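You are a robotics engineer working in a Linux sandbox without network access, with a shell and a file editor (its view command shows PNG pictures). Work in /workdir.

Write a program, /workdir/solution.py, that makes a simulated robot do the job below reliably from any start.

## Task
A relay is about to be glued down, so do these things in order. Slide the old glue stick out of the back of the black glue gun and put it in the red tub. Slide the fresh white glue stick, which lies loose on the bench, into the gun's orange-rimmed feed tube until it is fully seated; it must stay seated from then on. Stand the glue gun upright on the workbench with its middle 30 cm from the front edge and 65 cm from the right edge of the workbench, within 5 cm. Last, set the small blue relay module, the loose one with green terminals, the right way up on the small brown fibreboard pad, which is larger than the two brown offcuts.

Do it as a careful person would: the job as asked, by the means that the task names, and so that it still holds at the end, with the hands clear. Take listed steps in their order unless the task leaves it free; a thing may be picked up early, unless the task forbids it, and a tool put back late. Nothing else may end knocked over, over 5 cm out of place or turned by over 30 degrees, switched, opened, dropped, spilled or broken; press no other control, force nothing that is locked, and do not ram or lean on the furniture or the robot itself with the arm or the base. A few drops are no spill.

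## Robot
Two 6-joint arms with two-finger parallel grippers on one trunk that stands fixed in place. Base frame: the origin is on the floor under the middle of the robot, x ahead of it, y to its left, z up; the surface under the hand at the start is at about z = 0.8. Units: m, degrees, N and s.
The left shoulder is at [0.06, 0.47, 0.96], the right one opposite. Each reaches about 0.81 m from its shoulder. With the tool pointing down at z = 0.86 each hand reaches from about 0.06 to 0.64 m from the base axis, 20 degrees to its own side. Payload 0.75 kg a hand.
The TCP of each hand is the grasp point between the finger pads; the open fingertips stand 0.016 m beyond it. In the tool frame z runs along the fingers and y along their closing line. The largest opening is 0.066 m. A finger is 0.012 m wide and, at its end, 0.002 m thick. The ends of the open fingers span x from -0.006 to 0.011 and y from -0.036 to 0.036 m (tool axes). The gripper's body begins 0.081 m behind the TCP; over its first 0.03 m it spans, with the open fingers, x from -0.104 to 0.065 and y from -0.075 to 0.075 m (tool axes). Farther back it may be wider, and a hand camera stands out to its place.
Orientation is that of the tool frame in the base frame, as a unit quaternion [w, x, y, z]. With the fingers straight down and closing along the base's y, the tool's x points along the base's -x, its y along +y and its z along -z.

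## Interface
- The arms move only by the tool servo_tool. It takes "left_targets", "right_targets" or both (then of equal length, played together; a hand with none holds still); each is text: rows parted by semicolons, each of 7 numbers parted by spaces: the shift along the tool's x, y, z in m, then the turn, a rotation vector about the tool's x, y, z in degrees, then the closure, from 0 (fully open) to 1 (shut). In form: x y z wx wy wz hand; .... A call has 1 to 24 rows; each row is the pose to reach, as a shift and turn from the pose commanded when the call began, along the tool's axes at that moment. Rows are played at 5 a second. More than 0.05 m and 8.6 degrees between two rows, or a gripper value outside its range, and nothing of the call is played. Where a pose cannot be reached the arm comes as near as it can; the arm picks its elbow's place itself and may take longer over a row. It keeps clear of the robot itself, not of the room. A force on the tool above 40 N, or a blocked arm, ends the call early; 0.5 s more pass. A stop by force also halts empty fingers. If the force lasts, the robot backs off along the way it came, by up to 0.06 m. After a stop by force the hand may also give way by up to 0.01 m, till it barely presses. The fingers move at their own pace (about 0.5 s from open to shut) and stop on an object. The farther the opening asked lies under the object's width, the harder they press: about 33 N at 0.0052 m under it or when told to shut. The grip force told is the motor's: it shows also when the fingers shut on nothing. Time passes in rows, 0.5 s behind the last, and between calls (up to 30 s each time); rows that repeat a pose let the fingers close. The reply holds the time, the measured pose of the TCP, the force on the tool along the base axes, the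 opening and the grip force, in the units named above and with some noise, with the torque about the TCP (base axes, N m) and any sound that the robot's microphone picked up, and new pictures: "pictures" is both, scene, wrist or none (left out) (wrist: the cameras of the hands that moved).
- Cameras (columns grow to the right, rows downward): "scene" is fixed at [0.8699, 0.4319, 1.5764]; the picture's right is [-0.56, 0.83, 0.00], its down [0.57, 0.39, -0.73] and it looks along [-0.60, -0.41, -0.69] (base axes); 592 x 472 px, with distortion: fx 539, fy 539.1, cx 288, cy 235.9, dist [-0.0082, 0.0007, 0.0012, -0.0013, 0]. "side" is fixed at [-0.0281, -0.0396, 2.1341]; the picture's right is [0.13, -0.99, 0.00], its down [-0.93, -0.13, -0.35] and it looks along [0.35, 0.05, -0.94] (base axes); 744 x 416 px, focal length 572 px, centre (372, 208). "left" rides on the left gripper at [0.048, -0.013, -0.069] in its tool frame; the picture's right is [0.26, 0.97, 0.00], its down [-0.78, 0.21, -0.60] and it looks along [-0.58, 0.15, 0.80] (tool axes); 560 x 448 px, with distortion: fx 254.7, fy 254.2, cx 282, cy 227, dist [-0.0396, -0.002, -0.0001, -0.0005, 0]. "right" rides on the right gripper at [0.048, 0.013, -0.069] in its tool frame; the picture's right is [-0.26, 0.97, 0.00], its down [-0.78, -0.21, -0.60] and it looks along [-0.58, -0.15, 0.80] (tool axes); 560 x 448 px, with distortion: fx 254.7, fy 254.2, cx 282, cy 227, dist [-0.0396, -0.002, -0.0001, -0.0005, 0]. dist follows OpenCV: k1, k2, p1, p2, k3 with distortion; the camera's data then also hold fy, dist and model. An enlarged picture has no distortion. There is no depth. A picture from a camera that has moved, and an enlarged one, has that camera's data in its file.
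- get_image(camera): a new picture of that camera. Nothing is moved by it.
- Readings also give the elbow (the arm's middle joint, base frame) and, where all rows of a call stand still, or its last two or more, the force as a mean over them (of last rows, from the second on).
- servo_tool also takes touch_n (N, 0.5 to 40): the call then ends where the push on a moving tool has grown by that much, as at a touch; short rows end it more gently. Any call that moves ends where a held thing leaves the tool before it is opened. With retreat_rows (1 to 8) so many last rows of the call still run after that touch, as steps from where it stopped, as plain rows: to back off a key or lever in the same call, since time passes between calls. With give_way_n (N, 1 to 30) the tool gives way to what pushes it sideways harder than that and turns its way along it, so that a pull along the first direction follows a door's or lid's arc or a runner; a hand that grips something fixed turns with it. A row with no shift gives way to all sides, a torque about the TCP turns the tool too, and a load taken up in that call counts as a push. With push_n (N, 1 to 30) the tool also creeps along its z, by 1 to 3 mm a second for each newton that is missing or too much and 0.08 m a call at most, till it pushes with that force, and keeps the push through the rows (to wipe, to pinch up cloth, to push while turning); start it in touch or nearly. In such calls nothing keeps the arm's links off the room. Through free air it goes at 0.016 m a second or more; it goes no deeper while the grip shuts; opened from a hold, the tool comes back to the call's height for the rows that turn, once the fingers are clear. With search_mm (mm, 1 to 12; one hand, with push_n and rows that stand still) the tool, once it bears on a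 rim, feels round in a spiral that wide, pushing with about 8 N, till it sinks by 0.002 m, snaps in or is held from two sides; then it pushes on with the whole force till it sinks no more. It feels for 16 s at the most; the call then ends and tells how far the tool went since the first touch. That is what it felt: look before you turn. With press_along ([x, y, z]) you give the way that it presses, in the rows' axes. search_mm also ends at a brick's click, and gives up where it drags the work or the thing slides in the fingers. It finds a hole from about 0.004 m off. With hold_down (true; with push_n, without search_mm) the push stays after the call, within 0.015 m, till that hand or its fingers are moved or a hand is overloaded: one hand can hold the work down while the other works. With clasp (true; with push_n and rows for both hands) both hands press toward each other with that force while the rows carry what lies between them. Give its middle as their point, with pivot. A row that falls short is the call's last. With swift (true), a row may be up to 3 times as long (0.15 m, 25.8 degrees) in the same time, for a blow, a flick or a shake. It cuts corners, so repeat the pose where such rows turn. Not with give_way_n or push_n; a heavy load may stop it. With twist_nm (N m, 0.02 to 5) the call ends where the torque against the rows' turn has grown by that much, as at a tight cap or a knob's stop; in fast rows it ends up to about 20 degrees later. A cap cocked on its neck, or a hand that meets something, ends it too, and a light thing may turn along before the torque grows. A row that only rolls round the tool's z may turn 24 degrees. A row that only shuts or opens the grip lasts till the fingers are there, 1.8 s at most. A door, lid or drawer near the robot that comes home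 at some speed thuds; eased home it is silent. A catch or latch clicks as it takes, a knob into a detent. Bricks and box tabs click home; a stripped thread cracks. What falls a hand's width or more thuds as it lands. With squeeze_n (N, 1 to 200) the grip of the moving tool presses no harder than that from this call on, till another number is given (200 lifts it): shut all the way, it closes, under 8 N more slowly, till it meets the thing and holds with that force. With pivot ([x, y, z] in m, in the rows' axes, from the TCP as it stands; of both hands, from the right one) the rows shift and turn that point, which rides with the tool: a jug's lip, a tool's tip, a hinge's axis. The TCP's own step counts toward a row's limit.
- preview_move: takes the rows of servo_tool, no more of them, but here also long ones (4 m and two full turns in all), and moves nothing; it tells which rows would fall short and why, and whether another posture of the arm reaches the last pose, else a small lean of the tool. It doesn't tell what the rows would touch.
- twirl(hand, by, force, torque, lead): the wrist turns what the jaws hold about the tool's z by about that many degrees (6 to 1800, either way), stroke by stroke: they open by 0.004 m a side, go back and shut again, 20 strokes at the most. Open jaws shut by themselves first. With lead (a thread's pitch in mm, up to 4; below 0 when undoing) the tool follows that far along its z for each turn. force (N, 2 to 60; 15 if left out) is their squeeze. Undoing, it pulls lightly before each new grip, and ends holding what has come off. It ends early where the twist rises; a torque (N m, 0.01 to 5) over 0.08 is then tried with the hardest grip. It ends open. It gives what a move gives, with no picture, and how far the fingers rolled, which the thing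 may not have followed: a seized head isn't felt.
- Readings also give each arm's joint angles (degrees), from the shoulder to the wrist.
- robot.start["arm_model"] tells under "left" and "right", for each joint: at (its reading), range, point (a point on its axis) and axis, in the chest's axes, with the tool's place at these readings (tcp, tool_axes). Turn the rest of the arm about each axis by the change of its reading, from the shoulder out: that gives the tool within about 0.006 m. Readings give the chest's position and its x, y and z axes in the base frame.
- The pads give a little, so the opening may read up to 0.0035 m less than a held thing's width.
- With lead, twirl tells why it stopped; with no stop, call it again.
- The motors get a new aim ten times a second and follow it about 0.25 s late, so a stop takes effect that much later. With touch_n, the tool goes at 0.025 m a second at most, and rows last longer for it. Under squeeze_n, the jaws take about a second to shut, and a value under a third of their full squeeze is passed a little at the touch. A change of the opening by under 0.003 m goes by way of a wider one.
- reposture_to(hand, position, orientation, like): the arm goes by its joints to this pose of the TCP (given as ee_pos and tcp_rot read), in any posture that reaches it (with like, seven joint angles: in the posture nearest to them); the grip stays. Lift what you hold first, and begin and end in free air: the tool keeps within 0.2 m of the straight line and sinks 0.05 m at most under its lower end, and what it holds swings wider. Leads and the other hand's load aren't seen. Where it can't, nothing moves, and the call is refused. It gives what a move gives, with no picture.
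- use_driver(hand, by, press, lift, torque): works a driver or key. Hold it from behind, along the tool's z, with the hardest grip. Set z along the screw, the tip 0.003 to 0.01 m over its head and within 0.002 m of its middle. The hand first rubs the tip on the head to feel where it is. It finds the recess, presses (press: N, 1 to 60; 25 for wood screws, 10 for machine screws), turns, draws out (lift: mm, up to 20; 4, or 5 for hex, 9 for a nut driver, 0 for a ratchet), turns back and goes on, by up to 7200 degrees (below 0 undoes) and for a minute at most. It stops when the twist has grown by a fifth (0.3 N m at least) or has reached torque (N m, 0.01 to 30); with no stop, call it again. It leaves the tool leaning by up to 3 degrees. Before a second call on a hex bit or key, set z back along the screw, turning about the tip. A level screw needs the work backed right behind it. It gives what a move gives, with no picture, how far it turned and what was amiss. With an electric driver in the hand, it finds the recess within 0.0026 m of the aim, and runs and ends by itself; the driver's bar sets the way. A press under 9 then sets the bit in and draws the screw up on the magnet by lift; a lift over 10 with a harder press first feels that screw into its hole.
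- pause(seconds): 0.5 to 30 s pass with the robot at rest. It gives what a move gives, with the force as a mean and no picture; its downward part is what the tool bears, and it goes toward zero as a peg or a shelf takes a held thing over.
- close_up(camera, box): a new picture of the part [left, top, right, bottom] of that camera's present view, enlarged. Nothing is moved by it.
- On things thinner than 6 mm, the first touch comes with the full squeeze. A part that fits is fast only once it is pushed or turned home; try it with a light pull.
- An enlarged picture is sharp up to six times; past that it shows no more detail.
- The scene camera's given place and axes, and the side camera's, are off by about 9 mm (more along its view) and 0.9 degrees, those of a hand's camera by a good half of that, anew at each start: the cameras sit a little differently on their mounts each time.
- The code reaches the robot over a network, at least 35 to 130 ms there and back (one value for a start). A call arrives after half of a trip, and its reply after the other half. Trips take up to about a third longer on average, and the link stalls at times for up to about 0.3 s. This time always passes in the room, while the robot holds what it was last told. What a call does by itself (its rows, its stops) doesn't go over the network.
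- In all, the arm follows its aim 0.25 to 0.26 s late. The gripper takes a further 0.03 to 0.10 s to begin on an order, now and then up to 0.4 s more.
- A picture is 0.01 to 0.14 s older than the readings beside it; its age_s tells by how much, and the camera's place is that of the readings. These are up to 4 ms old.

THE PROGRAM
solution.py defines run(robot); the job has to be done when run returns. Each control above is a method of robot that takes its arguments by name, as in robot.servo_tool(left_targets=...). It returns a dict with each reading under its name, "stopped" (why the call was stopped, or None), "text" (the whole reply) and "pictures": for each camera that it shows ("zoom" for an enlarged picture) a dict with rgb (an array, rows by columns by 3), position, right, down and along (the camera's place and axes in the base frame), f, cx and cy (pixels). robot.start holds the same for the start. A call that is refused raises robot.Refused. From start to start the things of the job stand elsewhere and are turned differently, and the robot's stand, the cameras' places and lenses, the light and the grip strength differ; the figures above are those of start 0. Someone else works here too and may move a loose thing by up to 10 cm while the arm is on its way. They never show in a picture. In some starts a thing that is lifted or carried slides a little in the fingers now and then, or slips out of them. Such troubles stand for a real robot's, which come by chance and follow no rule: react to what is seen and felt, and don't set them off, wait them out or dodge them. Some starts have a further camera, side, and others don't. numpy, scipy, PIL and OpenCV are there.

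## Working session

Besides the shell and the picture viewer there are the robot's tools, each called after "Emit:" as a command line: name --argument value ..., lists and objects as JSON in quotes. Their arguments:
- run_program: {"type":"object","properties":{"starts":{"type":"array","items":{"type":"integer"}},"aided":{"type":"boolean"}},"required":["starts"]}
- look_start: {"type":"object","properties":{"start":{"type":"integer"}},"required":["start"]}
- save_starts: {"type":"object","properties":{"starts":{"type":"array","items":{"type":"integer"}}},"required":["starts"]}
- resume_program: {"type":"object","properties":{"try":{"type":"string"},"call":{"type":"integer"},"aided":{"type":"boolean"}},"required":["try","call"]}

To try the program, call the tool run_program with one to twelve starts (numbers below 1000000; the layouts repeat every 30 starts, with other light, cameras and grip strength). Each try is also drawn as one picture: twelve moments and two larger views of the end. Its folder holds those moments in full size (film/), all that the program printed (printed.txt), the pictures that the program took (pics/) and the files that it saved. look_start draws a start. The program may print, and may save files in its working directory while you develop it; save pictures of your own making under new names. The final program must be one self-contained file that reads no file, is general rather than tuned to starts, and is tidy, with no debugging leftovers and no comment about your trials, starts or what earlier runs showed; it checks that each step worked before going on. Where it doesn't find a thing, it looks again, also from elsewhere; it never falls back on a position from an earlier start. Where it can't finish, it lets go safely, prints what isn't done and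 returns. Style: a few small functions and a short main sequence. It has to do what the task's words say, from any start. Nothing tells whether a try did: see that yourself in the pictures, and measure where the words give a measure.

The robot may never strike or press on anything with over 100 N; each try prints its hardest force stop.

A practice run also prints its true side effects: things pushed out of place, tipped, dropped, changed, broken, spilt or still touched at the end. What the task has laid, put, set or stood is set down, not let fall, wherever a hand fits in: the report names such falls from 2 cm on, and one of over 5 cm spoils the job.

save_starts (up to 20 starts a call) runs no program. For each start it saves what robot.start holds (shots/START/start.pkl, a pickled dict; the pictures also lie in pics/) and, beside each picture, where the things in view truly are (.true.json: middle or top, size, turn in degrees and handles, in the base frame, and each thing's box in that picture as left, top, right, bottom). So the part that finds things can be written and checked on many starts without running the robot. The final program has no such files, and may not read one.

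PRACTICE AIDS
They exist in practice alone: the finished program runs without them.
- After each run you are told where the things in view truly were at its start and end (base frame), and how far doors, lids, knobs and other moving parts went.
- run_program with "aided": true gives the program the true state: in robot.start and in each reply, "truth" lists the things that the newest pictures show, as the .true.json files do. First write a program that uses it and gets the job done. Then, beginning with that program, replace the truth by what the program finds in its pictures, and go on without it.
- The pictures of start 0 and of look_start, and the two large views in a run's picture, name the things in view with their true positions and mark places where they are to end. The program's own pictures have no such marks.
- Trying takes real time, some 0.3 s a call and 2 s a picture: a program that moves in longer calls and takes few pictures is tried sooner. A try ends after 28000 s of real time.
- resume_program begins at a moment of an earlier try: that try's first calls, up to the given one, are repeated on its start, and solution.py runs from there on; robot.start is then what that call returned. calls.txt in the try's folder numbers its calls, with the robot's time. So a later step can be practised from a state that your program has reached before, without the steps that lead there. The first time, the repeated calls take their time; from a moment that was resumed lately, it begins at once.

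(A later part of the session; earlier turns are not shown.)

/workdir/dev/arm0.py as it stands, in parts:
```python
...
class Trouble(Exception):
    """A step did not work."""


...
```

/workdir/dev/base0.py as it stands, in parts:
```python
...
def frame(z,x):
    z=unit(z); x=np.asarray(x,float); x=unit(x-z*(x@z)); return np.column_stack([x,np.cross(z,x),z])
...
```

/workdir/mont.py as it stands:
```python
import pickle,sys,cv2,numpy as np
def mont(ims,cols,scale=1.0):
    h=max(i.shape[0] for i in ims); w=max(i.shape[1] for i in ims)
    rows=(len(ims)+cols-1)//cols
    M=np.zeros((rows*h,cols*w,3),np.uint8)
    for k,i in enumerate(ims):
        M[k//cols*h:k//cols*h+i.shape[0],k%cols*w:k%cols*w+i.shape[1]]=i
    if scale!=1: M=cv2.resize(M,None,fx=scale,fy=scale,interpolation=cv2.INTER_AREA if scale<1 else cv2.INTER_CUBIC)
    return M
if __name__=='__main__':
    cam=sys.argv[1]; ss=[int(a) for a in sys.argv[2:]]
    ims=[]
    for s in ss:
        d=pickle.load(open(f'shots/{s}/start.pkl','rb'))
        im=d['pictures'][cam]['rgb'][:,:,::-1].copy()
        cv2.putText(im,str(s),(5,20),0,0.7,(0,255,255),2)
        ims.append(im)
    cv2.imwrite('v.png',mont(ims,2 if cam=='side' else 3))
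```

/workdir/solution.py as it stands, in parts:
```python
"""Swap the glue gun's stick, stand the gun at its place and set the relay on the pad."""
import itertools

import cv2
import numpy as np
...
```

View /workdir/v.png

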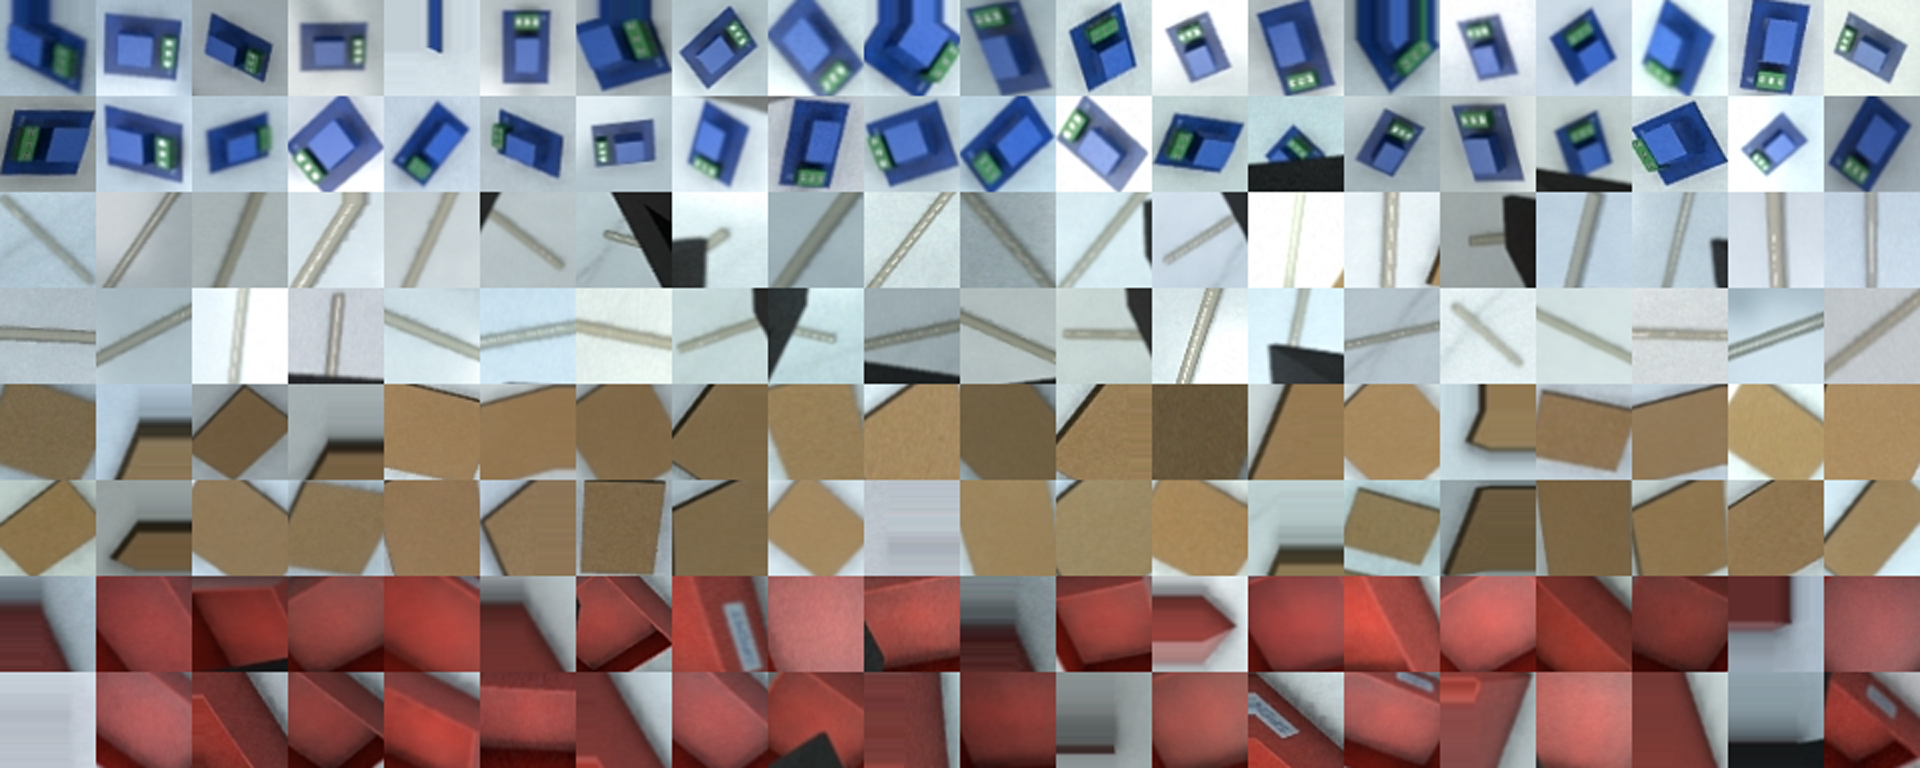

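```bash
cd /workdir && mkdir -p old && cp src/*.py old/ && cat > src/a_head.py <<'E'
"""Swap the glue gun's stick, stand the gun at its place and set the relay on the pad.

Poses are 4x4 matrices in the base frame; lengths are metres and angles degrees.
"""
import itertools

import cv2
import numpy as np
from numpy.linalg import inv, norm
from scipy import ndimage
from scipy.optimize import least_squares
from scipy.spatial import cKDTree
from scipy.spatial.transform import Rotation

BENCH = 0.8
OVERHEAD = 0.97


class Trouble(Exception):
    """A step did not work."""


# ---------------------------------------------------------------- geometry

def unit(v):
    return v / norm(v, axis=-1, keepdims=True)


def xyz(x, y, z):
    return np.stack(np.broadcast_arrays(x, y, z), -1).astype(float)


def shift(x=0, y=0, z=0):
    step = xyz(x, y, z)
    poses = np.zeros(step.shape[:-1] + (4, 4)) + np.eye(4)
    poses[..., :3, 3] = step
    return poses


def spin(x=0, y=0, z=0):
    turn = xyz(x, y, z)
    poses = shift(0 * turn[..., 0])
    poses[..., :3, :3] = Rotation.from_rotvec(turn, degrees=True).as_matrix()
    return poses


def every(*choices):
    """All the products of one pose from each choice."""
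    poses = np.eye(4)
    for choice in choices:
        poses = poses.reshape(-1, 1, 4, 4) @ choice
    return poses.reshape(-1, 4, 4)


def place(pose):
    return pose[..., :3, 3]


def angles(pose):
    return Rotation.from_matrix(pose[..., :3, :3]).as_rotvec(degrees=True)


def posed(pose, points):
    return points @ pose[..., :3, :3].swapaxes(-1, -2) + (place(pose) if pose.ndim == 2 else place(pose)[:, None])


def bearing(v):
    return np.degrees(np.arctan2(v[..., 1], v[..., 0]))


def line(start, end, step):
    """Poses along the straight way from start to end."""
    move, turn = place(end) - place(start), angles(inv(start) @ end)
    share = np.linspace(0, 1, int(max(norm(move), 0.004 * norm(turn)) / step) + 2)
    return shift(*np.outer(move, share)) @ start @ spin(*np.outer(turn, share))


def ramp(value, low, high):
    return np.clip((value - low) / (high - low), 0, 1)


class View:
    """A white-balanced picture, with the poses of its camera and of the fingers before it."""

    def __init__(self, picture, hand, mount, white, opening):
        self.hand, self.camera, self.opening = hand, hand @ mount, opening
        self.rgb = np.float32(picture["rgb"] / white)
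        self.focal = np.array([picture["f"], picture.get("fy", picture["f"])])
        self.centre = np.array([picture["cx"], picture["cy"]])
        self.dist, self.layers = picture.get("dist", [0, 0]), {}

    def stretch(self, flat):
        square = np.sum(flat ** 2, -1, keepdims=True)
        return 1 + self.dist[0] * square + self.dist[1] * square ** 2

    def pixels(self, points):
        local = posed(inv(self.camera), points)
        flat = np.clip(local[..., :2] / np.maximum(local[..., 2:], 1e-3), -1.5, 1.5)
        return flat * self.stretch(flat) * self.focal + self.centre

    def rays(self, pixels):
        flat = bent = (pixels - self.centre) / self.focal
        for _ in range(6):
            flat = bent / self.stretch(flat)
        return unit(xyz(*flat.T, 1))

    def sees(self, points):
        """Which points are in the picture and not behind the fingers."""
        eye = posed(inv(self.hand), place(self.camera))
        ray = posed(inv(self.hand), points) - eye
        near, far = (eye + ray * (x - eye[0]) / np.minimum(ray[..., :1], -1e-6) for x in (0.014, -0.008))
        free = (near[..., 2] > 0.019) | (np.maximum(abs(near[..., 1]), abs(far[..., 1])) < self.opening / 2 - 0.003)
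        return free & np.all(abs(2 * self.pixels(points) / self.rgb.shape[1::-1] - 1) < 0.99, -1)

    def sample(self, points, tint=None):
        """The colours at these points, or how well they match a tint."""
        if tint not in self.layers:
            smooth = cv2.GaussianBlur(self.rgb, None, 0.7)
            self.layers[tint] = np.float32(tint(*cv2.split(cv2.cvtColor(smooth, cv2.COLOR_RGB2HSV)))) if tint else smooth
        return cv2.remap(self.layers[tint], np.float32(self.pixels(points)), None, cv2.INTER_LINEAR)


E
cat > src/b_arm.py <<'E'
# ---------------------------------------------------------------- arms

UPPER_ARM, FOREARM, HAND, ELBOW_CRANK, FULL_OPENING = 0.30585, 0.3, 0.2, 11.23, 0.066
JOINTS = [0, 1, 3, 4, 5, 6]
FRICTION = np.array([0.15, 1.15, 0.5, 0.0, 0.25, 0.0])
SAG = np.array([0, -0.55, 0.0, 0, -0.15, 0])
GIVE = np.array([0, 1.6, 1.6, 3.0, 3.0, 3.0])  # degrees per newton metre


def hand_points(opening):
    """Points on the fingers, the gripper's body and its camera housing, in the tool frame."""
    fingers = [(x * (1 + 1.2 * back), side * (opening / 2 + 0.002 + 0.035 * back), 0.016 - 0.07 * back)
               for back in (0, 0.2, 0.45, 0.7, 1) for x in (-0.006, 0.011) for side in (-1, 1)]
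    body = itertools.product((-0.03, 0.02, 0.065), np.linspace(-0.075, 0.075, 5), (-0.081, -0.115))
    housing = itertools.product((-0.104, -0.07), (-0.022, 0.022), (-0.081, -0.115))
    return np.array([*fingers, *body, *housing])


def camera_pose(picture):
    axes = np.column_stack([picture["right"], picture["down"], picture["along"]])
    return shift(*picture["position"]) @ spin(*angles(axes))


class Arm:
    """One arm with its hand camera, moved by way of its joint angles."""

    def __init__(self, robot, side):
        self.robot, self.side, self.sign = robot, side, 1 if side == "left" else -1
        model, self.picture = robot.start["arm_model"][side], robot.start["pictures"][side]
        self.shoulder = np.add(robot.start["chest position"], model["point"][1]).round(3)
        self.limits = np.array(model["range"])[JOINTS].T
        self.order = np.array(model["at"])[JOINTS]
        self.offsets, self.white, self.closure, self.weight = np.zeros(6), 255.0, 0.0, 0.0
        self.read(robot.start)
        self.told_mount = self.mount = inv(self.pose) @ camera_pose(self.picture)

    def links(self, q):
        """The frames behind the waist, shoulder, elbow, forearm twist, wrist bend and at the TCP."""
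        waist, shoulder, elbow, twist, bend, roll = np.transpose(q)
        return list(itertools.accumulate([
            shift(*self.shoulder) @ spin(z=-self.sign * waist), spin(y=shoulder + ELBOW_CRANK),
            shift(z=UPPER_ARM) @ spin(y=elbow - ELBOW_CRANK), spin(z=-self.sign * twist),
            shift(z=FOREARM) @ spin(y=bend), shift(z=HAND) @ spin(z=-self.sign * roll)], np.matmul))

    def forward(self, q):
        return self.links(q)[-1]

    def inverse(self, pose):
        span = place(pose @ shift(z=-HAND)) - self.shoulder
        yaw, length = bearing(span), norm(span, axis=-1)
        rise = np.degrees(np.arcsin(span[..., 2] / length))
        lift, drop = (np.degrees(np.arccos(np.clip((a * a + length ** 2 - b * b) / (2 * a * length), -1, 1)))
                      for a, b in [(UPPER_ARM, FOREARM), (FOREARM, UPPER_ARM)])
        wrist = spin(y=rise - drop - 90) @ spin(z=-yaw) @ pose
        twist, roll = bearing(wrist[..., 2]), bearing(wrist[..., 2, :2] * [-1, 1])
        bend = np.degrees(np.arccos(np.clip(wrist[..., 2, 2], -1, 1)))
        return np.stack([-self.sign * yaw, 90 - rise - lift - ELBOW_CRANK, lift + drop + ELBOW_CRANK,
                         -self.sign * twist, bend, -self.sign * roll], -1)

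    def strain(self, poses):
        """Zero in an easy posture; it grows toward a joint limit, a straight elbow or a straight wrist."""
        q = self.inverse(poses)
        room = np.minimum(q - np.maximum(self.limits[0] + 10, [-90, -90, 40, -110, 15, -180]), self.limits[1] - 10 - q)
        return np.where(room.min(-1) > 0, np.sum(2 * ramp(room, 30, 0) ** 2, -1), np.inf)

    def sag(self, q):
        """By how much an order must differ from these joint angles to hold the arm and its load there."""
        links = self.links(q)
        torques = [np.cross(link[..., :3, axis], place(links[-1] - link))[..., 2] * self.weight
                   for link, axis in zip(links, (2, 1, 1, 2, 1, 2))]
        return SAG + GIVE * np.stack(torques, -1) * [1, 1, 1, -self.sign, 1, -self.sign]

    def read(self, reply):
        self.width = reply[self.side + "_width"]
        told = self.forward(np.array(reply[self.side + "_joint angles"])[JOINTS])
        told[:3, 3] = reply[self.side + "_ee_pos"]
        self.q = self.inverse(told) + self.offsets
        self.pose = self.forward(self.q)

    def joints_of(self, picture):
        return self.inverse(camera_pose(picture) @ inv(self.told_mount))

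    def view(self, picture):
        return View(picture, self.forward(self.joints_of(picture) + self.offsets), self.mount, self.white, self.width)

    def shoot(self):
        return self.robot.get_image(camera=self.side)["pictures"][self.side]

    def zoom(self, point, span):
        """An enlarged view of so many metres round a point."""
        whole = View(self.picture, self.pose, self.mount, self.white, self.width)
        size = np.array(whole.rgb.shape[1::-1])
        half = size / 2 * np.clip(span / norm(point - place(whole.camera)) * whole.focal[1] / size[1], 0.17, 0.95)
        middle = np.clip(whole.pixels(point), half, size - half)
        box = [int(v) for v in np.r_[middle - half, middle + half]]
        return self.view(self.robot.close_up(camera=self.side, box=box)["pictures"]["zoom"])

    def play(self, orders, **options):
        for first in range(0, len(orders), 24):
            part = np.array(orders[first:first + 24])
            steps = inv(self.forward(self.order)) @ self.forward(part)
            rows = np.c_[place(steps), angles(steps), np.full(len(part), self.closure)]
            text = ";".join(" ".join(f"{v:.6f}" for v in row) for row in rows)
            reply = self.robot.servo_tool(**{self.side + "_targets": text}, **options)
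            self.read(reply)
            self.order = self.q - self.offsets if reply["stopped"] else part[-1]
            if reply["stopped"]:
                raise Trouble(f"the {self.side} arm was stopped: {reply['stopped']}")

    def fingers(self, opening, squeeze=200):
        self.closure = 1 - opening / FULL_OPENING
        self.play([self.order] * 4, squeeze_n=squeeze)

    def travel(self, pose, load=np.empty((0, 3))):
        """Swing to a pose, with the hand and its load raised over everything on the way."""
        way = np.linspace(self.q, self.inverse(pose), 20)
        way = np.vstack([way[0], way, way[-1]])
        points = np.vstack([hand_points(self.width), load])
        for _ in range(4):
            way[1:-1, 1] -= 100 * np.maximum(OVERHEAD - posed(self.forward(way[1:-1]), points)[..., 2].min(1), 0)
        way = np.vstack([self.order, way - self.offsets + self.sag(way)])
        poses = self.forward(way)
        steps = inv(poses[:-1]) @ poses[1:]
        rows = np.r_[0, np.cumsum(np.maximum(norm(place(steps), axis=1) / 0.04, norm(angles(steps), axis=1) / 7.5))]
        times = np.r_[np.arange(0.5, rows[-1] - 0.5), rows[-1] + np.array([-0.3, 0, 0])]
        self.play(np.transpose([np.interp(times, rows, joint) for joint in way.T]))

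    def glide(self, pose, speed=0.05):
        """Go straight to a pose, each joint led by as much as its friction holds it back."""
        way = self.inverse(line(self.pose, pose, speed / 5))
        lead = FRICTION * np.clip(np.gradient(way, axis=0) * min(len(way), 4) / 0.1, -1, 1)
        rest = way - self.offsets + self.sag(way)
        self.play([*(rest + lead), *[rest[-1] + lead[-1]] * 2, rest[-1]])

    def settle(self, pose, point=np.zeros(3), within=0.001):
        """Nudge the three large joints until a point of the tool frame is where that pose has it."""
        boost = np.zeros(3)
        for _ in range(8):
            here = posed(self.pose, point)
            miss = posed(pose, point) - here
            if norm(miss) < within:
                return
            levers = posed(self.forward(self.q + 0.1 * np.eye(3, 6)), point[None])[:, 0] - here
            wanted, before = 0.1 * np.linalg.solve(levers.T, miss), self.q
            way = np.sign(wanted) * (abs(wanted) * norm(levers, axis=1) > 0.03 * within)
            rest = self.q - self.offsets + self.sag(self.q) + np.r_[wanted, 0, 0, 0]
            self.play([rest + np.r_[0.7 * way + boost, 0, 0, 0] * FRICTION] * 4 + [rest])
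            boost += 0.25 * way * np.clip(1 - (self.q - before)[:3] / wanted, -1, 1)


def matches(views):
    """Features that two pictures share: both pictures' numbers and both rays in camera axes."""
    sift, found = cv2.SIFT_create(contrastThreshold=0.02, enable_precise_upscale=True), []
    features = [sift.detectAndCompute(np.uint8(255 * view.rgb.mean(2) / view.rgb.max()), None) for view in views]
    rays = [view.rays(np.array([key.pt for key in keys])) for view, (keys, _) in zip(views, features)]
    for i, j in itertools.combinations(range(len(views)), 2):
        pairs = cv2.BFMatcher().knnMatch(features[i][1], features[j][1], 2)
        found += [(i, j, rays[i][a.queryIdx], rays[j][a.trainIdx]) for a, b in pairs if a.distance < 0.7 * b.distance]
    return map(np.array, zip(*[f for f in found if norm(f[2] - f[3]) > 0.02]))


def calibrate(arms, shots):
    """Fit each arm's white point, joint offsets and camera mount so that all the pictures agree."""
    for arm in arms:
        colours = np.concatenate([picture["rgb"][::4, ::4].reshape(-1, 3) for picture in shots[arm]])
        arm.white = np.median(colours[colours.mean(1) >= np.percentile(colours.mean(1), 70)], axis=0)
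    first, second, ray1, ray2 = matches([arm.view(picture) for arm in arms for picture in shots[arm]])
    joints = {arm: np.array([arm.joints_of(picture) for picture in shots[arm]]) for arm in arms}
    spread = np.array([0.8, 0.3, 0.4, 3, 2, 3, 0.003, 0.003, 0.006, 0.4, 0.4, 0.2])

    def misses(x, tolerance):
        for arm, error in zip(arms, x.reshape(2, 12) * spread):
            arm.offsets, arm.mount = error[:6], arm.told_mount @ shift(*error[6:9]) @ spin(*error[9:])
        cameras = np.concatenate([arm.forward(joints[arm] + arm.offsets) @ arm.mount for arm in arms])
        base = unit(place(cameras[second] - cameras[first]))
        u, v = (np.einsum("nij,nj->ni", cameras[k, :3, :3], ray) for k, ray in [(first, ray1), (second, ray2)])
        miss = np.sum(base * np.cross(u, v), 1) / norm(np.c_[np.cross(base, u), np.cross(base, v)], axis=1)
        return np.r_[miss / np.hypot(miss, tolerance), x]

    x = np.zeros(24)
    for tolerance in (0.05, 0.015, 0.005, 0.002):
        x = least_squares(misses, x, args=(tolerance,), max_nfev=20).x
    return np.sum(abs(misses(x, 0.002)[:-24]) < 0.7)


E
cat > src/c_things.py <<'E'
# ---------------------------------------------------------------- things

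def near_hue(hue, middle, width):
    return ramp(abs((hue - middle + 180) % 360 - 180), width, 0.6 * width)


def red(hue, saturation, value):
    return near_hue(hue, 2, 16) * ramp(saturation, 0.15, 0.3) * ramp(value, 0.12, 0.2)


def orange(hue, saturation, value):
    return near_hue(hue, 16, 14) * ramp(saturation * value, 0.12, 0.3)


def brown(hue, saturation, value):
    return near_hue(hue, 32, 17) * ramp(saturation, 0.2, 0.3) * ramp(saturation, 0.75, 0.65) * ramp(value, 0.2, 0.3)


def blue(hue, saturation, value):
    return near_hue(hue, 180, 100) * ramp(saturation, 0.15, 0.35) * ramp(saturation * value, 0.06, 0.12)


def ivory(hue, saturation, value):
    plain = ndimage.minimum_filter((saturation < 0.3) & (value > 0.35), 5)
    return near_hue(hue, 45, 60) * ramp(saturation, 0.01, 0.11) * plain


def black(hue, saturation, value):
    return ramp(value, 0.55, 0.25) * ramp(saturation * value, 0.14, 0.07)


def white(hue, saturation, value):
    return ramp(value, 0.62, 0.78) * ramp(saturation, 0.2, 0.1)


def block(length, width, height):
    ticks = [np.linspace(-size / 2, size / 2, int(size / 0.01) + 2) for size in (length, width, height)]
    return xyz(*np.meshgrid(*ticks)).reshape(-1, 3) + [0, 0, height / 2]


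def rod(pose, stations, radii):
    """Points on a round body along the pose's x axis."""
    along = np.union1d(stations, np.arange(stations[0], stations[-1], 0.01))[:, None]
    radius, angle = np.interp(along, stations, radii), np.linspace(0, 2 * np.pi, 16, endpoint=False)
    return posed(pose, xyz(along, radius * np.cos(angle), radius * np.sin(angle)).reshape(-1, 3))


def grid(middle, cells, step):
    ticks = np.arange(-cells, cells + 1) * step
    return middle + xyz(*np.meshgrid(ticks, ticks), 0)


class Thing:
    """A thing made of convex parts of one tint. Its frame stands on the bench under its middle."""

    def __init__(self, name, tint, parts, grain, symmetry=180):
        self.name, self.tint, self.parts, self.grain, self.symmetry = name, tint, parts, grain, symmetry
        self.points, self.pose = np.vstack(parts), None
        self.height = self.points[:, 2].max()
        self.radius = norm(self.points[:, :2], axis=1).max()

    def outline(self, eye, yaw, cells, step):
        """The cells round the thing's middle that it covers when seen from there."""
        mask = np.zeros((2 * cells + 1,) * 2, np.uint8)
        for part in self.parts:
            rays = posed(shift(z=-self.height / 2) @ spin(z=yaw), part) - eye
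            corners = (eye[:2] - rays[:, :2] * eye[2] / np.minimum(rays[:, 2:], -0.01)) / step + cells
            cv2.fillConvexPoly(mask, cv2.convexHull(np.int32(16 * corners)), 1, shift=4)
        return np.float32(mask)

    def match(self, views, near, reach, step, yaws):
        """The score and pose of the best fit of the thing's outline to its tint in the views."""
        cells, slack = int((self.radius + 0.6 * self.height + 0.01) / step), int(reach / step) + 1
        middle = xyz(near[0], near[1], BENCH + self.height / 2)
        floor, rim = grid(middle, cells + slack, step), np.ones((2 * round(1.5 * self.grain / step) + 1,) * 2)
        fit, shown = np.zeros((2, len(yaws), 2 * slack + 1, 2 * slack + 1))
        for view in views:
            seen = np.float32(view.sees(floor))
            tinted = seen * view.sample(floor, self.tint)
            for k, yaw in enumerate(yaws if seen[cells:-cells, cells:-cells].any() else []):
                inside = self.outline(place(view.camera) - middle, yaw, cells, step)
                around = cv2.dilate(inside, rim) - inside
                fit[k] += cv2.matchTemplate(tinted, inside / inside.sum() - around / around.sum(), cv2.TM_CCORR)
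                shown[k] += cv2.matchTemplate(seen, inside / inside.sum(), cv2.TM_CCORR)
        scores = fit / (shown + 0.1 * len(views))
        k, row, column = np.unravel_index(scores.argmax(), scores.shape)
        return scores.max(), shift(*floor[cells + row, cells + column, :2], BENCH) @ spin(z=yaws[k])

    def spot(self, views, centres, reach):
        """Look for the thing round these centres, first coarsely and then finely: its score and pose."""
        yaws = np.arange(0, self.symmetry, 200 * self.grain / self.radius)
        score, pose = max((self.match(views, near, reach, self.grain, yaws) for near in centres), key=lambda fit: fit[0])
        for share in (0.5, 0.2):
            around = bearing(pose[:, 0]) + share * yaws[1] * np.linspace(-2, 2, 9)
            score, pose = self.match(views, place(pose), 5 * share * self.grain, share * self.grain, around)
        return score, pose


STICK_LENGTH, STICK_RADIUS, SEAT_DEPTH = 0.1, 0.0035, 0.062
MOUTH = shift(-0.0105, 0, 0.1135) @ spin(y=52)  # x runs into the gun's feed tube


def make_gun():
    barrel = rod(MOUTH, [0.002, 0.005, 0.01, 0.025, 0.062, 0.073, 0.092], [0.01, 0.014, 0.016, 0.0173, 0.022, 0.021, 0.013])
    nose = rod(MOUTH, [0.092, 0.122], [0.013, 0.0055])
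    handle = rod(MOUTH @ shift(0.043) @ spin(y=89), [0, 0.106], [0.014, 0.014])
    return Thing("glue gun", black, [barrel, nose, handle], 0.005, symmetry=360)


def make_stick(name):
    return Thing(name, ivory, [rod(shift(z=STICK_RADIUS), [-STICK_LENGTH / 2, STICK_LENGTH / 2], [STICK_RADIUS] * 2)], 0.002)


def make_relay():
    return Thing("relay", blue, [block(0.042, 0.03, 0.002), block(0.019, 0.015, 0.017)], 0.0025)


def make_tub():
    return Thing("tub", red, [block(0.11, 0.09, 0.04)], 0.005)


def make_pad():
    return Thing("pad", brown, [block(0.08, 0.06, 0.006)], 0.004)


# x, y (to the arm's own side), z, yaw (outward), lean
SURVEY = [(0.27, 0.1, 1.1, -10, 0), (0.33, 0.12, 1.02, -100, 0), (0.47, 0.15, 1.04, -70, 20), (0.48, 0.06, 1.03, -25, 35),
          (0.35, 0.2, 0.98, 25, 25), (0.43, 0.22, 1.1, 5, 3), (0.27, 0.46, 1.12, 0, 0)]
TILES = list(itertools.product((0.3, 0.48, 0.66), np.arange(-0.45, 0.5, 0.18)))
E
cat > dev/load.py <<'E'
import pickle,types,glob,sys,os,time
os.environ['OMP_NUM_THREADS']='1'
for f in sorted(glob.glob('src/*.py')): exec(compile(open(f).read(),f,'exec'))
np.set_printoptions(suppress=True,linewidth=200,precision=2)
sys.path.insert(0,'.')
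from mont import mont
def load(run):
    L=pickle.load(open(run+'/log.pkl','rb'))
    arms=[Arm(types.SimpleNamespace(start=L[0][2]),h) for h in('left','right')]
    shots={a:[o['pictures'][a.side] for n,k,o in L if n=='get_image' and k['camera']==a.side][:len(SURVEY)] for a in arms}
    return L,arms,shots
def truth(o,name):
    return [t for t in o['truth'] if t['name']==name]
E
cat > dev/t_det.py <<'E'
exec(open('dev/load.py').read())
for run in sys.argv[1:]:
    L,arms,shots=load(run); t=time.time(); print(run,calibrate(arms,shots),time.time()-t)
    for a in arms: print(a.offsets,place(inv(a.told_mount)@a.mount)*1000,a.white)
    views=[a.view(p) for a in arms for p in shots[a]]
    for th,name in [(make_gun(),'glue gun'),(make_stick('s'),'hot glue stick'),(make_relay(),'relay module'),(make_tub(),'spent cell tub'),(make_pad(),'fibreboard mounting pad')]:
        t=time.time(); s,p=th.spot(views,TILES,0.1); tr=[x for x in truth(L[0][2],name) if x['tilt']<10][0]; dt=time.time()-t
        yaws = np.arange(0, th.symmetry, 200 * th.grain / th.radius)
        oth=[th.match(views,n,0.1,th.grain,yaws) for n in TILES]; second=max(o[0] for o in oth if norm(place(o[1]-p))>0.08)
        print(f'{name:25s} {s:.2f} second {second:.2f}',(place(p)-tr['centre'])[:2]*1000,round((bearing(p[:,0])-tr['yaw']+45)%90-45,1),round(bearing(p[:,0])),f'{dt:.1f}s')
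E
python dev/t_det.py runs/007_start7 runs/007_start9
```

```text
runs/007_start7 789 3.895756721496582
[-0.67  0.   -0.16  2.09 -1.33 -1.37] [ 3.12 -0.78 -6.84] [226. 236. 238.]
[-1.51  0.03 -0.34  4.03 -0.59  1.29] [-2.33  3.82  4.68] [224. 243. 250.]
glue gun                  0.56 second 0.34 [6. 0.] 1.3 114 7.3s
hot glue stick            0.49 second 0.22 [5.6 1.8] -0.3 130 4.5s
relay module              0.60 second 0.33 [ 6. -1.] 0.2 26 1.4s
spent cell tub            0.65 second 0.04 [4.  1.5] 0.1 135 3.0s
fibreboard mounting pad   0.64 second 0.48 [ 6.  -1.2] 0.0 64 1.0s
runs/007_start9 626 3.2723779678344727
[ 0.15 -0.31  0.25  0.03 -1.76  1.62] [-1.38  1.29 -8.46] [235. 252. 249.]
[-0.53 -0.07 -0.27  0.99 -0.59  4.22] [-2.08  4.34  2.82] [223. 232. 235.]
glue gun                  0.53 second 0.25 [ 7. -2.] 0.0 113 7.3s
hot glue stick            0.35 second 0.18 [ 5.8 -1.4] -0.2 -1 4.7s
relay module              0.65 second 0.31 [ 4.75 -1.  ] -0.0 155 1.4s
spent cell tub            0.71 second 0.04 [ 5.  -2.5] 0.1 104 3.1s
fibreboard mounting pad   0.70 second 0.42 [ 5.8 -1. ] 0.6 70 1.1s
```

```bash
cd /workdir && cat > dev/t_tip.py <<'E'
exec(open('dev/load.py').read())
ims=[]
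for run in ('runs/007_start7','runs/007_start9'):
  L,arms,shots=load(run); calibrate(arms,shots)
  for a in arms:
    im=np.max([p['rgb'] for p in shots[a]],0); im=(255*(im/255.)**0.5).astype(np.uint8)
    for s in(-1,1):
        P=np.array([(x,s*y,0.016) for x in(-0.006,0.011) for y in (0.033,0.036)]+[(0,s*0.033,0)])
        v=View(shots[a][0],np.eye(4),a.told_mount,255,0.066); c=v.pixels(P).mean(0).round()
        k=8; cr=cv2.resize(cv2.getRectSubPix(im,(59,59),tuple(c)),None,fx=k,fy=k,interpolation=cv2.INTER_CUBIC)
        for m,col in((a.told_mount,(0,0,255)),(a.mount,(0,255,0))):
            for p in View(shots[a][0],np.eye(4),m,255,0.066).pixels(P): cv2.circle(cr,tuple(np.int32((p-c+29.5)*k)),4,col,-1)
        ims.append(cr)
cv2.imwrite('v.png',mont(ims,4))
E
python dev/t_tip.py
```

```text
(no output)
```

View /workdir/v.png

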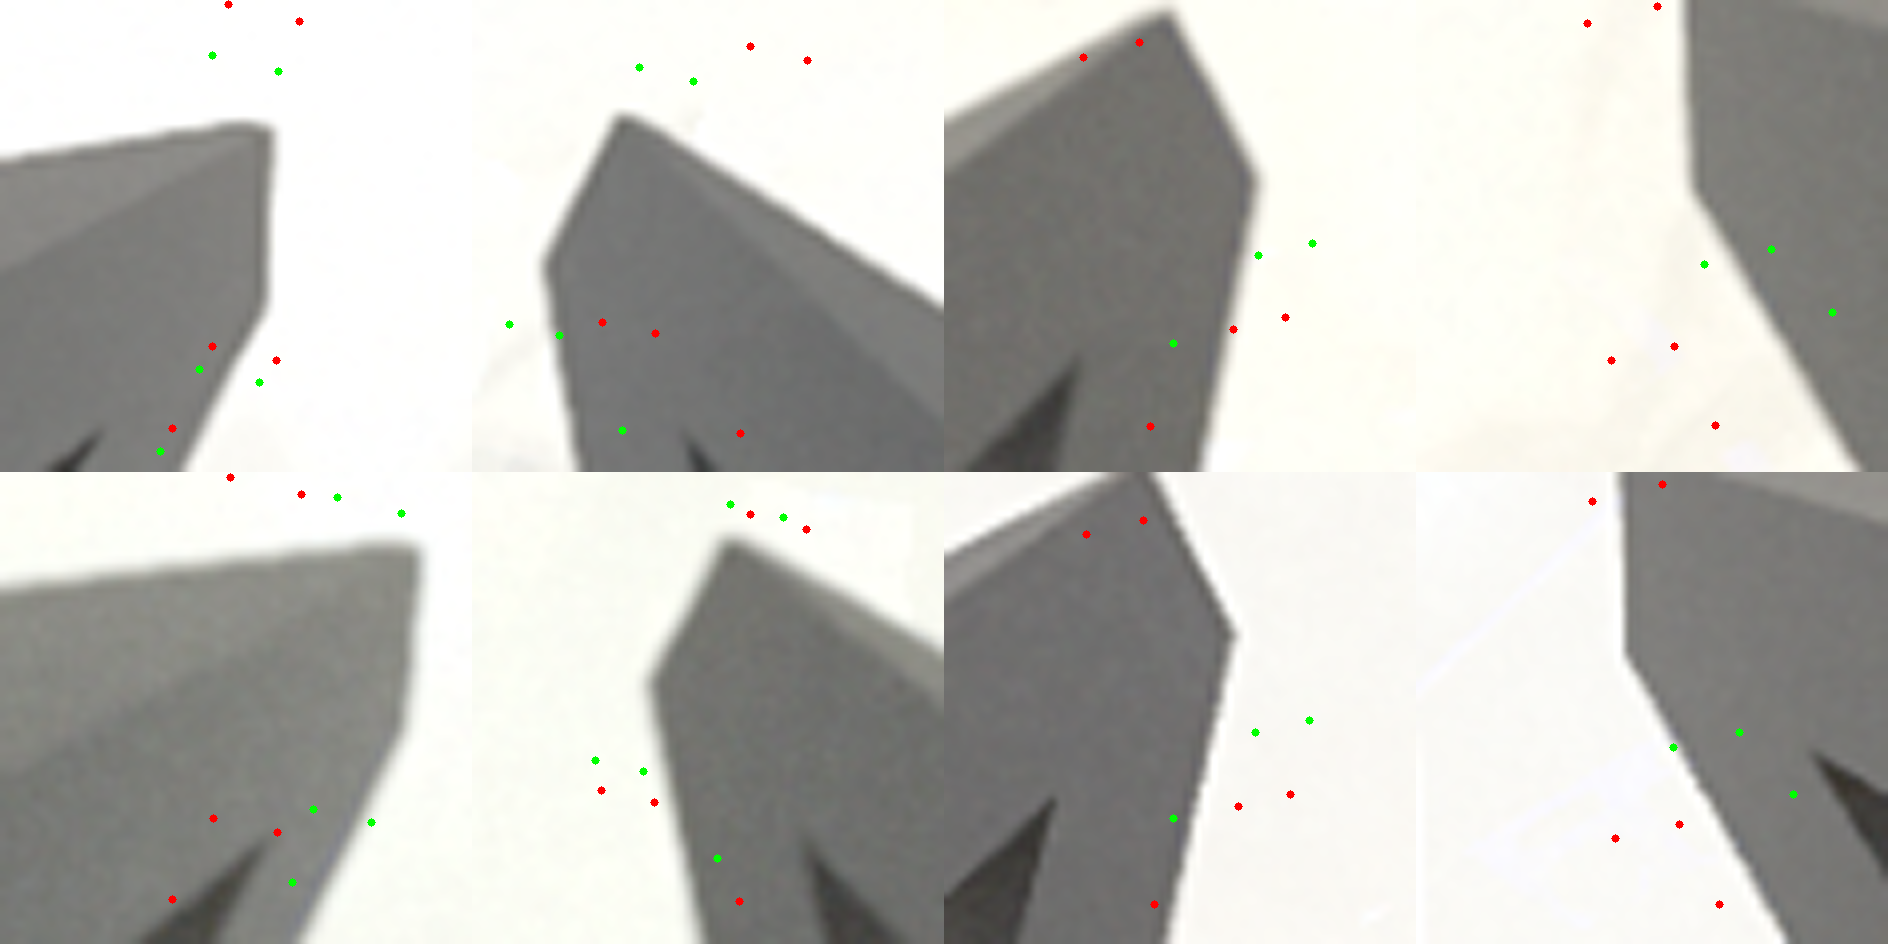

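```bash
cd /workdir && cat > dev/t_tip2.py <<'E'
exec(open('dev/load.py').read())
obs={}
for s in range(30):
    d=pickle.load(open(f'shots/{s}/start.pkl','rb'))
    for cam in('left','right'):
        a=Arm(types.SimpleNamespace(start=d),cam); rgb=d['pictures'][cam]['rgb']; g=rgb.mean(2); w=np.percentile(g,85)
        v=View(d['pictures'][cam],np.eye(4),a.told_mount,255,0.066)
        for side in(-1,1):
            c=v.pixels(np.array([0.007,side*0.0335,0.016]))
            px=np.argwhere(g<0.45*w)[:,::-1]; px=px[norm(px-c,axis=1)<35]
            p=px[np.argmin(px@[side*0.7,1])]
            if norm(p-c)<30: obs.setdefault((cam,side),[]).append((v,p))
for k,o in obs.items():
    e=np.array([p-v.pixels(np.array([0.007,k[1]*0.0335,0.016])) for v,p in o]); print(k,len(o),e.mean(0),e.std(0))
def res(x): return np.concatenate([p-v.pixels(x*[1,k[1],1]) for k,o in obs.items() for v,p in o])
print(least_squares(res,[0.007,0.0335,0.016]).x*1000)
print(least_squares(lambda x:res(np.r_[x,0.0155]),[0.007,0.0335]).x*1000)
print([round(pickle.load(open(f'shots/{s}/start.pkl','rb'))['left_width'],4) for s in range(10)])
E
python dev/t_tip2.py
```

```text
('left', -1) 29 [-0.93 -4.22] [8.95 8.15]
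('left', 1) 27 [-4.17 -4.73] [9.19 7.14]
('right', 1) 28 [ 0.55 -5.27] [7.51 9.92]
('right', -1) 11 [ 6.36 -5.93] [10.87  8.25]
[ 2.73 37.11 28.89]
[ 8.78 32.73]
[0.0659, 0.0659, 0.066, 0.0659, 0.0659, 0.066, 0.0659, 0.0659, 0.0659, 0.066]
```

```bash
cd /workdir && python - <<'E'
s=open('src/b_arm.py').read()
i=s.index('def calibrate')
s=s[:i]+'''def fingertips(arm, pictures):
    """Rays, in camera axes, to the near corners of the open fingertips, which are dark in every picture."""
    brightest = np.max([picture["rgb"] for picture in pictures], 0).mean(2) / arm.white.mean()
    pixels = np.argwhere(ndimage.median_filter(brightest, 3) < 0.55)[:, ::-1]
    view = arm.view(pictures[0])
    sides = np.sign(pixels[:, 0] - view.pixels(place(view.hand))[0])
    return view.rays(np.array([min(pixels[sides == side], key=lambda p: 0.7 * side * p[0] + p[1]) for side in (-1, 1)]))


def calibrate(arms, shots):
    """Fit each arm's white point, joint offsets and camera mount so that all the pictures agree."""
    for arm in arms:
        colours = np.concatenate([picture["rgb"][::4, ::4].reshape(-1, 3) for picture in shots[arm]])
        arm.white = np.median(colours[colours.mean(1) >= np.percentile(colours.mean(1), 70)], axis=0)
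    first, second, ray1, ray2 = matches([arm.view(picture) for arm in arms for picture in shots[arm]])
    joints = {arm: np.array([arm.joints_of(picture) for picture in shots[arm]]) for arm in arms}
    tips = np.array([fingertips(arm, shots[arm]) for arm in arms])
    spread = np.array([0.8, 0.3, 0.4, 3, 2, 3, 0.003, 0.003, 0.006, 0.4, 0.4, 0.2])

    def misses(x, tolerance):
        for arm, error in zip(arms, x.reshape(2, 12) * spread):
            arm.offsets, arm.mount = error[:6], arm.told_mount @ shift(*error[6:9]) @ spin(*error[9:])
        cameras = np.concatenate([arm.forward(joints[arm] + arm.offsets) @ arm.mount for arm in arms])
        base = unit(place(cameras[second] - cameras[first]))
        u, v = (np.einsum("nij,nj->ni", cameras[k, :3, :3], ray) for k, ray in [(first, ray1), (second, ray2)])
        miss = np.sum(base * np.cross(u, v), 1) / norm(np.c_[np.cross(base, u), np.cross(base, v)], axis=1)
        tips_miss = [unit(posed(inv(arm.mount), FINGERTIPS)) for arm in arms] - tips
        return np.r_[miss / np.hypot(miss, tolerance), tips_miss.ravel() / 0.004, x]

    x = np.zeros(24)
    for tolerance in (0.05, 0.015, 0.005, 0.002):
        x = least_squares(misses, x, args=(tolerance,), max_nfev=20).x
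    global RES; RES = misses(x, 0.002)
    return np.sum(abs(misses(x, 0.002)[:len(first)]) < 0.7)


'''
s=s.replace('GIVE = np','FINGERTIPS = np.array([[0.008, -0.033, 0.0158], [0.008, 0.033, 0.0158]])\nGIVE = np')
open('src/b_arm.py','w').write(s)
E
cat > dev/t_cal.py <<'E'
exec(open('dev/load.py').read())
for run in sys.argv[1:]:
  for tip in [(0.008,0.033),(0.007,0.033),(0.007,0.0337),(0.006,0.0337)]:
    FINGERTIPS[:,0]=tip[0]; FINGERTIPS[:,1]=[-tip[1],tip[1]]
    L,arms,shots=load(run); t=time.time(); print(run,tip,calibrate(arms,shots),(RES**2).sum().round(1),RES[-36:-24])
    for a in arms: print('   ',a.offsets,place(inv(a.told_mount)@a.mount)*1000,angles(inv(a.told_mount)@a.mount))
    out=[]
    for a in arms:
      views=[a.view(p) for p in shots[a]]
      for th,name in [(make_relay(),'relay module'),(make_pad(),'fibreboard mounting pad')]:
        tr=truth(L[0][2],name)[0]; s,p=th.spot(views,[tr['centre']],0.02); out.append((place(p)-tr['centre'])[:2]*1000)
    print('   ',*out)
E
python dev/t_cal.py runs/007_start7 runs/007_start9
```

```text
runs/007_start7 (0.008, 0.033) 787 2394.6 [ 1.27  0.76  0.65 -0.78 -0.48  0.18  0.9  -0.62  0.21 -0.14  0.48  0.21]
    [-0.68  0.04 -0.09  2.08 -1.43 -1.4 ] [ 3.42 -0.81 -6.47] [-0.29  0.06 -0.03]
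    [-1.55  0.11 -0.3   4.03 -0.69  1.22] [-1.96  3.33  5.09] [ 0.02 -0.23  0.03]
    [ 6.75 -1.25] [ 6. -2.] [5.75 2.5 ] [8. 2.]
runs/007_start7 (0.007, 0.033) 790 2404.2 [ 1.6   0.96  0.82 -1.09 -0.41  0.28  1.4  -0.45  0.4  -0.58  0.88  0.52]
    [-0.69  0.05 -0.01  2.07 -1.54 -1.39] [ 3.15  0.13 -6.35] [-0.2   0.08 -0.03]
    [-1.56  0.18 -0.29  4.03 -0.74  1.24] [-1.7   4.18  5.08] [ 0.06 -0.25  0.02]
    [ 7.5  -1.75] [ 6. -2.] [6.25 2.5 ] [8.  0.8]
runs/007_start7 (0.007, 0.0337) 793 2392.6 [ 0.5   0.93  0.42 -0.21 -0.    0.06  0.4  -0.32  0.09  0.46  0.52 -0.01]
    [-0.66  0.   -0.14  2.09 -1.34 -1.4 ] [ 3.19  0.06 -7.03] [-0.26  0.08 -0.04]
    [-1.52  0.06 -0.35  4.04 -0.59  1.23] [-1.68  4.39  4.47] [ 0.05 -0.25  0.03]
    [ 5.75 -2.5 ] [ 6. -2.] [5.5 3. ] [7.2 4. ]
runs/007_start7 (0.006, 0.0337) 784 2401.7 [ 0.85  1.14  0.59 -0.54  0.07  0.16  0.89 -0.15  0.28  0.06  0.9   0.27]
    [-0.68 -0.   -0.02  2.08 -1.47 -1.38] [ 2.91  1.01 -6.93] [-0.18  0.1  -0.03]
    [-1.53  0.14 -0.33  4.04 -0.65  1.24] [-1.42  5.24  4.49] [ 0.1  -0.27  0.02]
    [ 6.25 -2.5 ] [ 6.8 -2. ] [6.25 3.  ] [7.2 3.2]
runs/007_start9 (0.008, 0.033) 631 2025.5 [ 0.15  1.34  0.42 -1.05 -0.45  0.3   0.71  0.32  0.3  -1.04 -0.2   0.3 ]
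    [ 0.11 -0.26  0.26  0.04 -1.8   1.51] [-2.06  1.98 -8.58] [-0.18 -0.18 -0.12]
    [-0.53  0.02 -0.29  1.03 -0.62  4.27] [0.05 5.   3.  ] [ 0.27  0.04 -0.04]
    [ 4.25 -0.5 ] [4.8 0. ] [ 5.   -0.75] [ 6. -2.]
runs/007_start9 (0.007, 0.033) 627 2036.8 [ 0.53  1.65  0.61 -1.4  -0.32  0.44  1.33  0.47  0.55 -1.55  0.23  0.62]
    [ 0.11 -0.25  0.28  0.02 -1.84  1.54] [-2.37  2.86 -8.55] [-0.12 -0.16 -0.11]
    [-0.55  0.07 -0.33  1.03 -0.62  4.28] [0.3  5.91 2.85] [ 0.32  0.03 -0.04]
    [ 4.5  -1.25] [ 5.6 -0.8] [ 5.5 -0.5] [ 6.8 -0.4]
runs/007_start9 (0.007, 0.0337) 634 2027.7 [-0.63  1.27  0.17 -0.34 -0.13  0.1   0.19  0.62  0.17 -0.37 -0.2   0.07]
    [ 0.13 -0.3   0.23  0.02 -1.75  1.52] [-2.41  3.   -8.98] [-0.12 -0.16 -0.12]
    [-0.54 -0.   -0.32  1.03 -0.57  4.28] [0.35 6.09 2.43] [ 0.32  0.02 -0.04]
    [ 3.75 -1.75] [ 5.2 -0.8] [ 5.5 -0.5] [6.8 0. ]
runs/007_start9 (0.006, 0.0337) 628 2038.7 [-0.28  1.51  0.34 -0.84 -0.11  0.27  0.77  0.78  0.4  -0.78  0.21  0.35]
    [ 0.11 -0.3   0.26  0.02 -1.77  1.54] [-2.63  3.97 -9.06] [-0.05 -0.16 -0.11]
    [-0.56  0.07 -0.36  1.02 -0.59  4.28] [0.6  6.98 2.37] [ 0.37  0.   -0.04]
    [ 4.25 -2.  ] [ 6.  -0.8] [5.75 0.  ] [7.2 0. ]
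```

```bash
cd /workdir && sed -i 's/FINGERTIPS = .*/FINGERTIPS = np.array([[0.008, -0.0338, 0.0158], [0.008, 0.0338, 0.0158]])/' src/b_arm.py && cat > dev/t_cal2.py <<'E'
exec(open('dev/load.py').read())
for run in sys.argv[1:]:
    L,arms,shots=load(run); calibrate(arms,shots)
    first, second, ray1, ray2 = matches([arm.view(picture) for arm in arms for picture in shots[arm]])
    keep=abs(RES[:len(first)])<0.9; first, second, ray1, ray2=[a[keep] for a in (first, second, ray1, ray2)]
    joints = {arm: np.array([arm.joints_of(picture) for picture in shots[arm]]) for arm in arms}
    tips = np.array([fingertips(arm, shots[arm]) for arm in arms])
    base0=[(a.offsets.copy(),a.mount.copy()) for a in arms]
    for label,extra in [('none',[0]*7),('flex',[1,1,3,0,0,0,0]),('len',[0,0,0,.003,.003,.003,0]),('focal',[0]*6+[0.01]),('all',[1,1,3,.003,.003,.003,0.01])]:
        spread = np.array([0.8, 0.3, 0.4, 3, 2, 3, 0.003, 0.003, 0.006, 0.4, 0.4, 0.2]+extra)
        def cams(x):
            global UPPER_ARM,FOREARM,HAND
            C=[];F=[]
            for arm,e in zip(arms,x.reshape(2,-1)*spread):
                arm.mount=arm.told_mount @ shift(*e[6:9]) @ spin(*e[9:12]); q=joints[arm]+e[:6]
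                arm.weight=1; t=(arm.sag(q)-SAG)/np.maximum(GIVE,1e-9); arm.weight=0; t=t-t.mean(0)
                UPPER_ARM,FOREARM,HAND=np.array([0.30585,0.3,0.2])+e[15:18]
                C.append(arm.forward(q-t*[0,e[12],e[13],e[14],e[14],0]*2)@arm.mount); F+=[1+e[18]]*len(q)
                UPPER_ARM,FOREARM,HAND=0.30585,0.3,0.2
            return np.concatenate(C),np.array(F)
        def misses(x):
            cameras,F=cams(x); base = unit(place(cameras[second] - cameras[first]))
            global u,v
            u, v = (np.einsum("nij,nj->ni", cameras[k, :3, :3], unit(ray*xyz(1,1,F[k]))) for k, ray in [(first, ray1), (second, ray2)])
            miss = np.sum(base * np.cross(u, v), 1) / norm(np.c_[np.cross(base, u), np.cross(base, v)], axis=1)
            tips_miss = [unit(posed(inv(arm.mount), FINGERTIPS)) for arm in arms] - unit(tips*xyz(1,1,F[[0,-1]])[:,None])
            return np.r_[miss / np.hypot(miss, tol), tips_miss.ravel() / 0.004, x]
        x=np.zeros(38)
        for tol in (0.05,0.015,0.005,0.002): x=least_squares(misses,x,max_nfev=20).x
        r=misses(x); C,_=cams(x); e=x.reshape(2,-1)*spread
        A=np.stack([u,-v],-1); t=(np.linalg.pinv(A)@place(C[second]-C[first])[...,None])[...,0]; P=place(C[first])+u*t[:,:1]
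        ok=(abs(r[:len(u)])<0.7)&(np.sum(u*v,1)<0.97)&(abs(P[:,2]-0.8)<0.02)
        print(run[-6:],label,(r**2).sum().round(1),'z pct',(np.percentile(P[ok,2],[5,15,30,50])-0.8)*1000)
        for k in e: print('      ',k[:6],k[12:15],k[15:]*1000)
E
python dev/t_cal2.py runs/007_start7 runs/007_start9
```

```text
start7 none 223.3 z pct [-1.07  1.71  2.57  4.1 ]
       [-0.65 -0.01 -0.16  2.09 -1.31 -1.4 ] [ 0.  0. -0.] [ 0. -0. -0. -0.]
       [-1.53  0.04 -0.38  4.05 -0.54  1.21] [0. 0. 0.] [0. 0. 0. 0.]
start7 flex 214.5 z pct [0.05 2.41 3.56 4.99]
       [-0.65 -0.23 -0.04  2.09 -1.27 -1.43] [ 0.19 -0.26  0.2 ] [ 0. -0.  0. -0.]
       [-1.52 -0.07 -0.28  4.02 -0.55  1.2 ] [ 0.23 -0.22 -0.42] [0. 0. 0. 0.]
start7 len 213.5 z pct [-1.36  0.73  2.81  4.2 ]
       [-0.74 -0.09 -0.11  2.09 -1.36 -1.4 ] [ 0. -0.  0.] [-2.66 -2.24 -0.99  0.  ]
       [-1.3   0.05 -0.31  4.04 -0.66  1.21] [-0.  0. -0.] [ 0.24 -0.69  0.9   0.  ]
start7 focal 220.8 z pct [-1.14  1.52  2.43  4.04]
       [-0.66 -0.01 -0.15  2.09 -1.31 -1.4 ] [-0. -0. -0.] [ 0.   -0.    0.    0.23]
       [-1.5   0.09 -0.41  4.03 -0.57  1.23] [0. 0. 0.] [0.   0.   0.   2.51]
start7 all 205.9 z pct [-0.25  1.44  3.81  5.  ]
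       [-0.74 -0.18 -0.1   2.1  -1.32 -1.41] [ 0.09 -0.22  0.52] [-1.11 -2.74 -0.38  1.74]
       [-1.32 -0.14 -0.15  4.   -0.65  1.2 ] [ 0.27 -0.34 -0.23] [-0.18  0.4  -0.27  2.45]
start9 none 186.9 z pct [-4.2   1.46  3.38  5.41]
       [ 0.12 -0.33  0.24  0.05 -1.7   1.5 ] [0. 0. 0.] [ 0.  0. -0.  0.]
       [-0.52 -0.04 -0.3   1.03 -0.56  4.27] [0. 0. 0.] [0. 0. 0. 0.]
start9 flex 184.2 z pct [-3.43  2.11  3.75  5.7 ]
       [ 0.15 -0.37  0.26  0.04 -1.72  1.5 ] [ 0.04  0.05 -0.29] [0. 0. 0. 0.]
       [-0.54 -0.19 -0.19  1.02 -0.54  4.25] [ 0.19 -0.15 -0.14] [0. 0. 0. 0.]
start9 len 182.2 z pct [-2.32  1.42  3.42  5.55]
       [ 0.05 -0.16  0.19  0.05 -1.87  1.49] [0. 0. 0.] [ 1.16 -2.25  0.77  0.  ]
       [-0.42 -0.05 -0.3   1.03 -0.57  4.27] [ 0.  0. -0.] [0.59 0.33 0.39 0.  ]
start9 focal 186.5 z pct [-3.97  1.52  3.44  5.31]
       [ 0.12 -0.33  0.24  0.05 -1.71  1.5 ] [-0. -0.  0.] [ 0.   -0.   -0.    0.27]
       [-0.51 -0.02 -0.31  1.03 -0.57  4.27] [0. 0. 0.] [0.   0.   0.   0.82]
start9 all 178.8 z pct [-2.59  1.7   3.57  5.66]
       [ 0.06 -0.18  0.15  0.07 -1.82  1.51] [-0.04  0.13  0.13] [ 1.65 -2.15  1.36  0.2 ]
       [-0.45 -0.21 -0.14  1.01 -0.55  4.24] [ 0.24 -0.17 -0.07] [0.8  0.8  0.24 1.12]
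```

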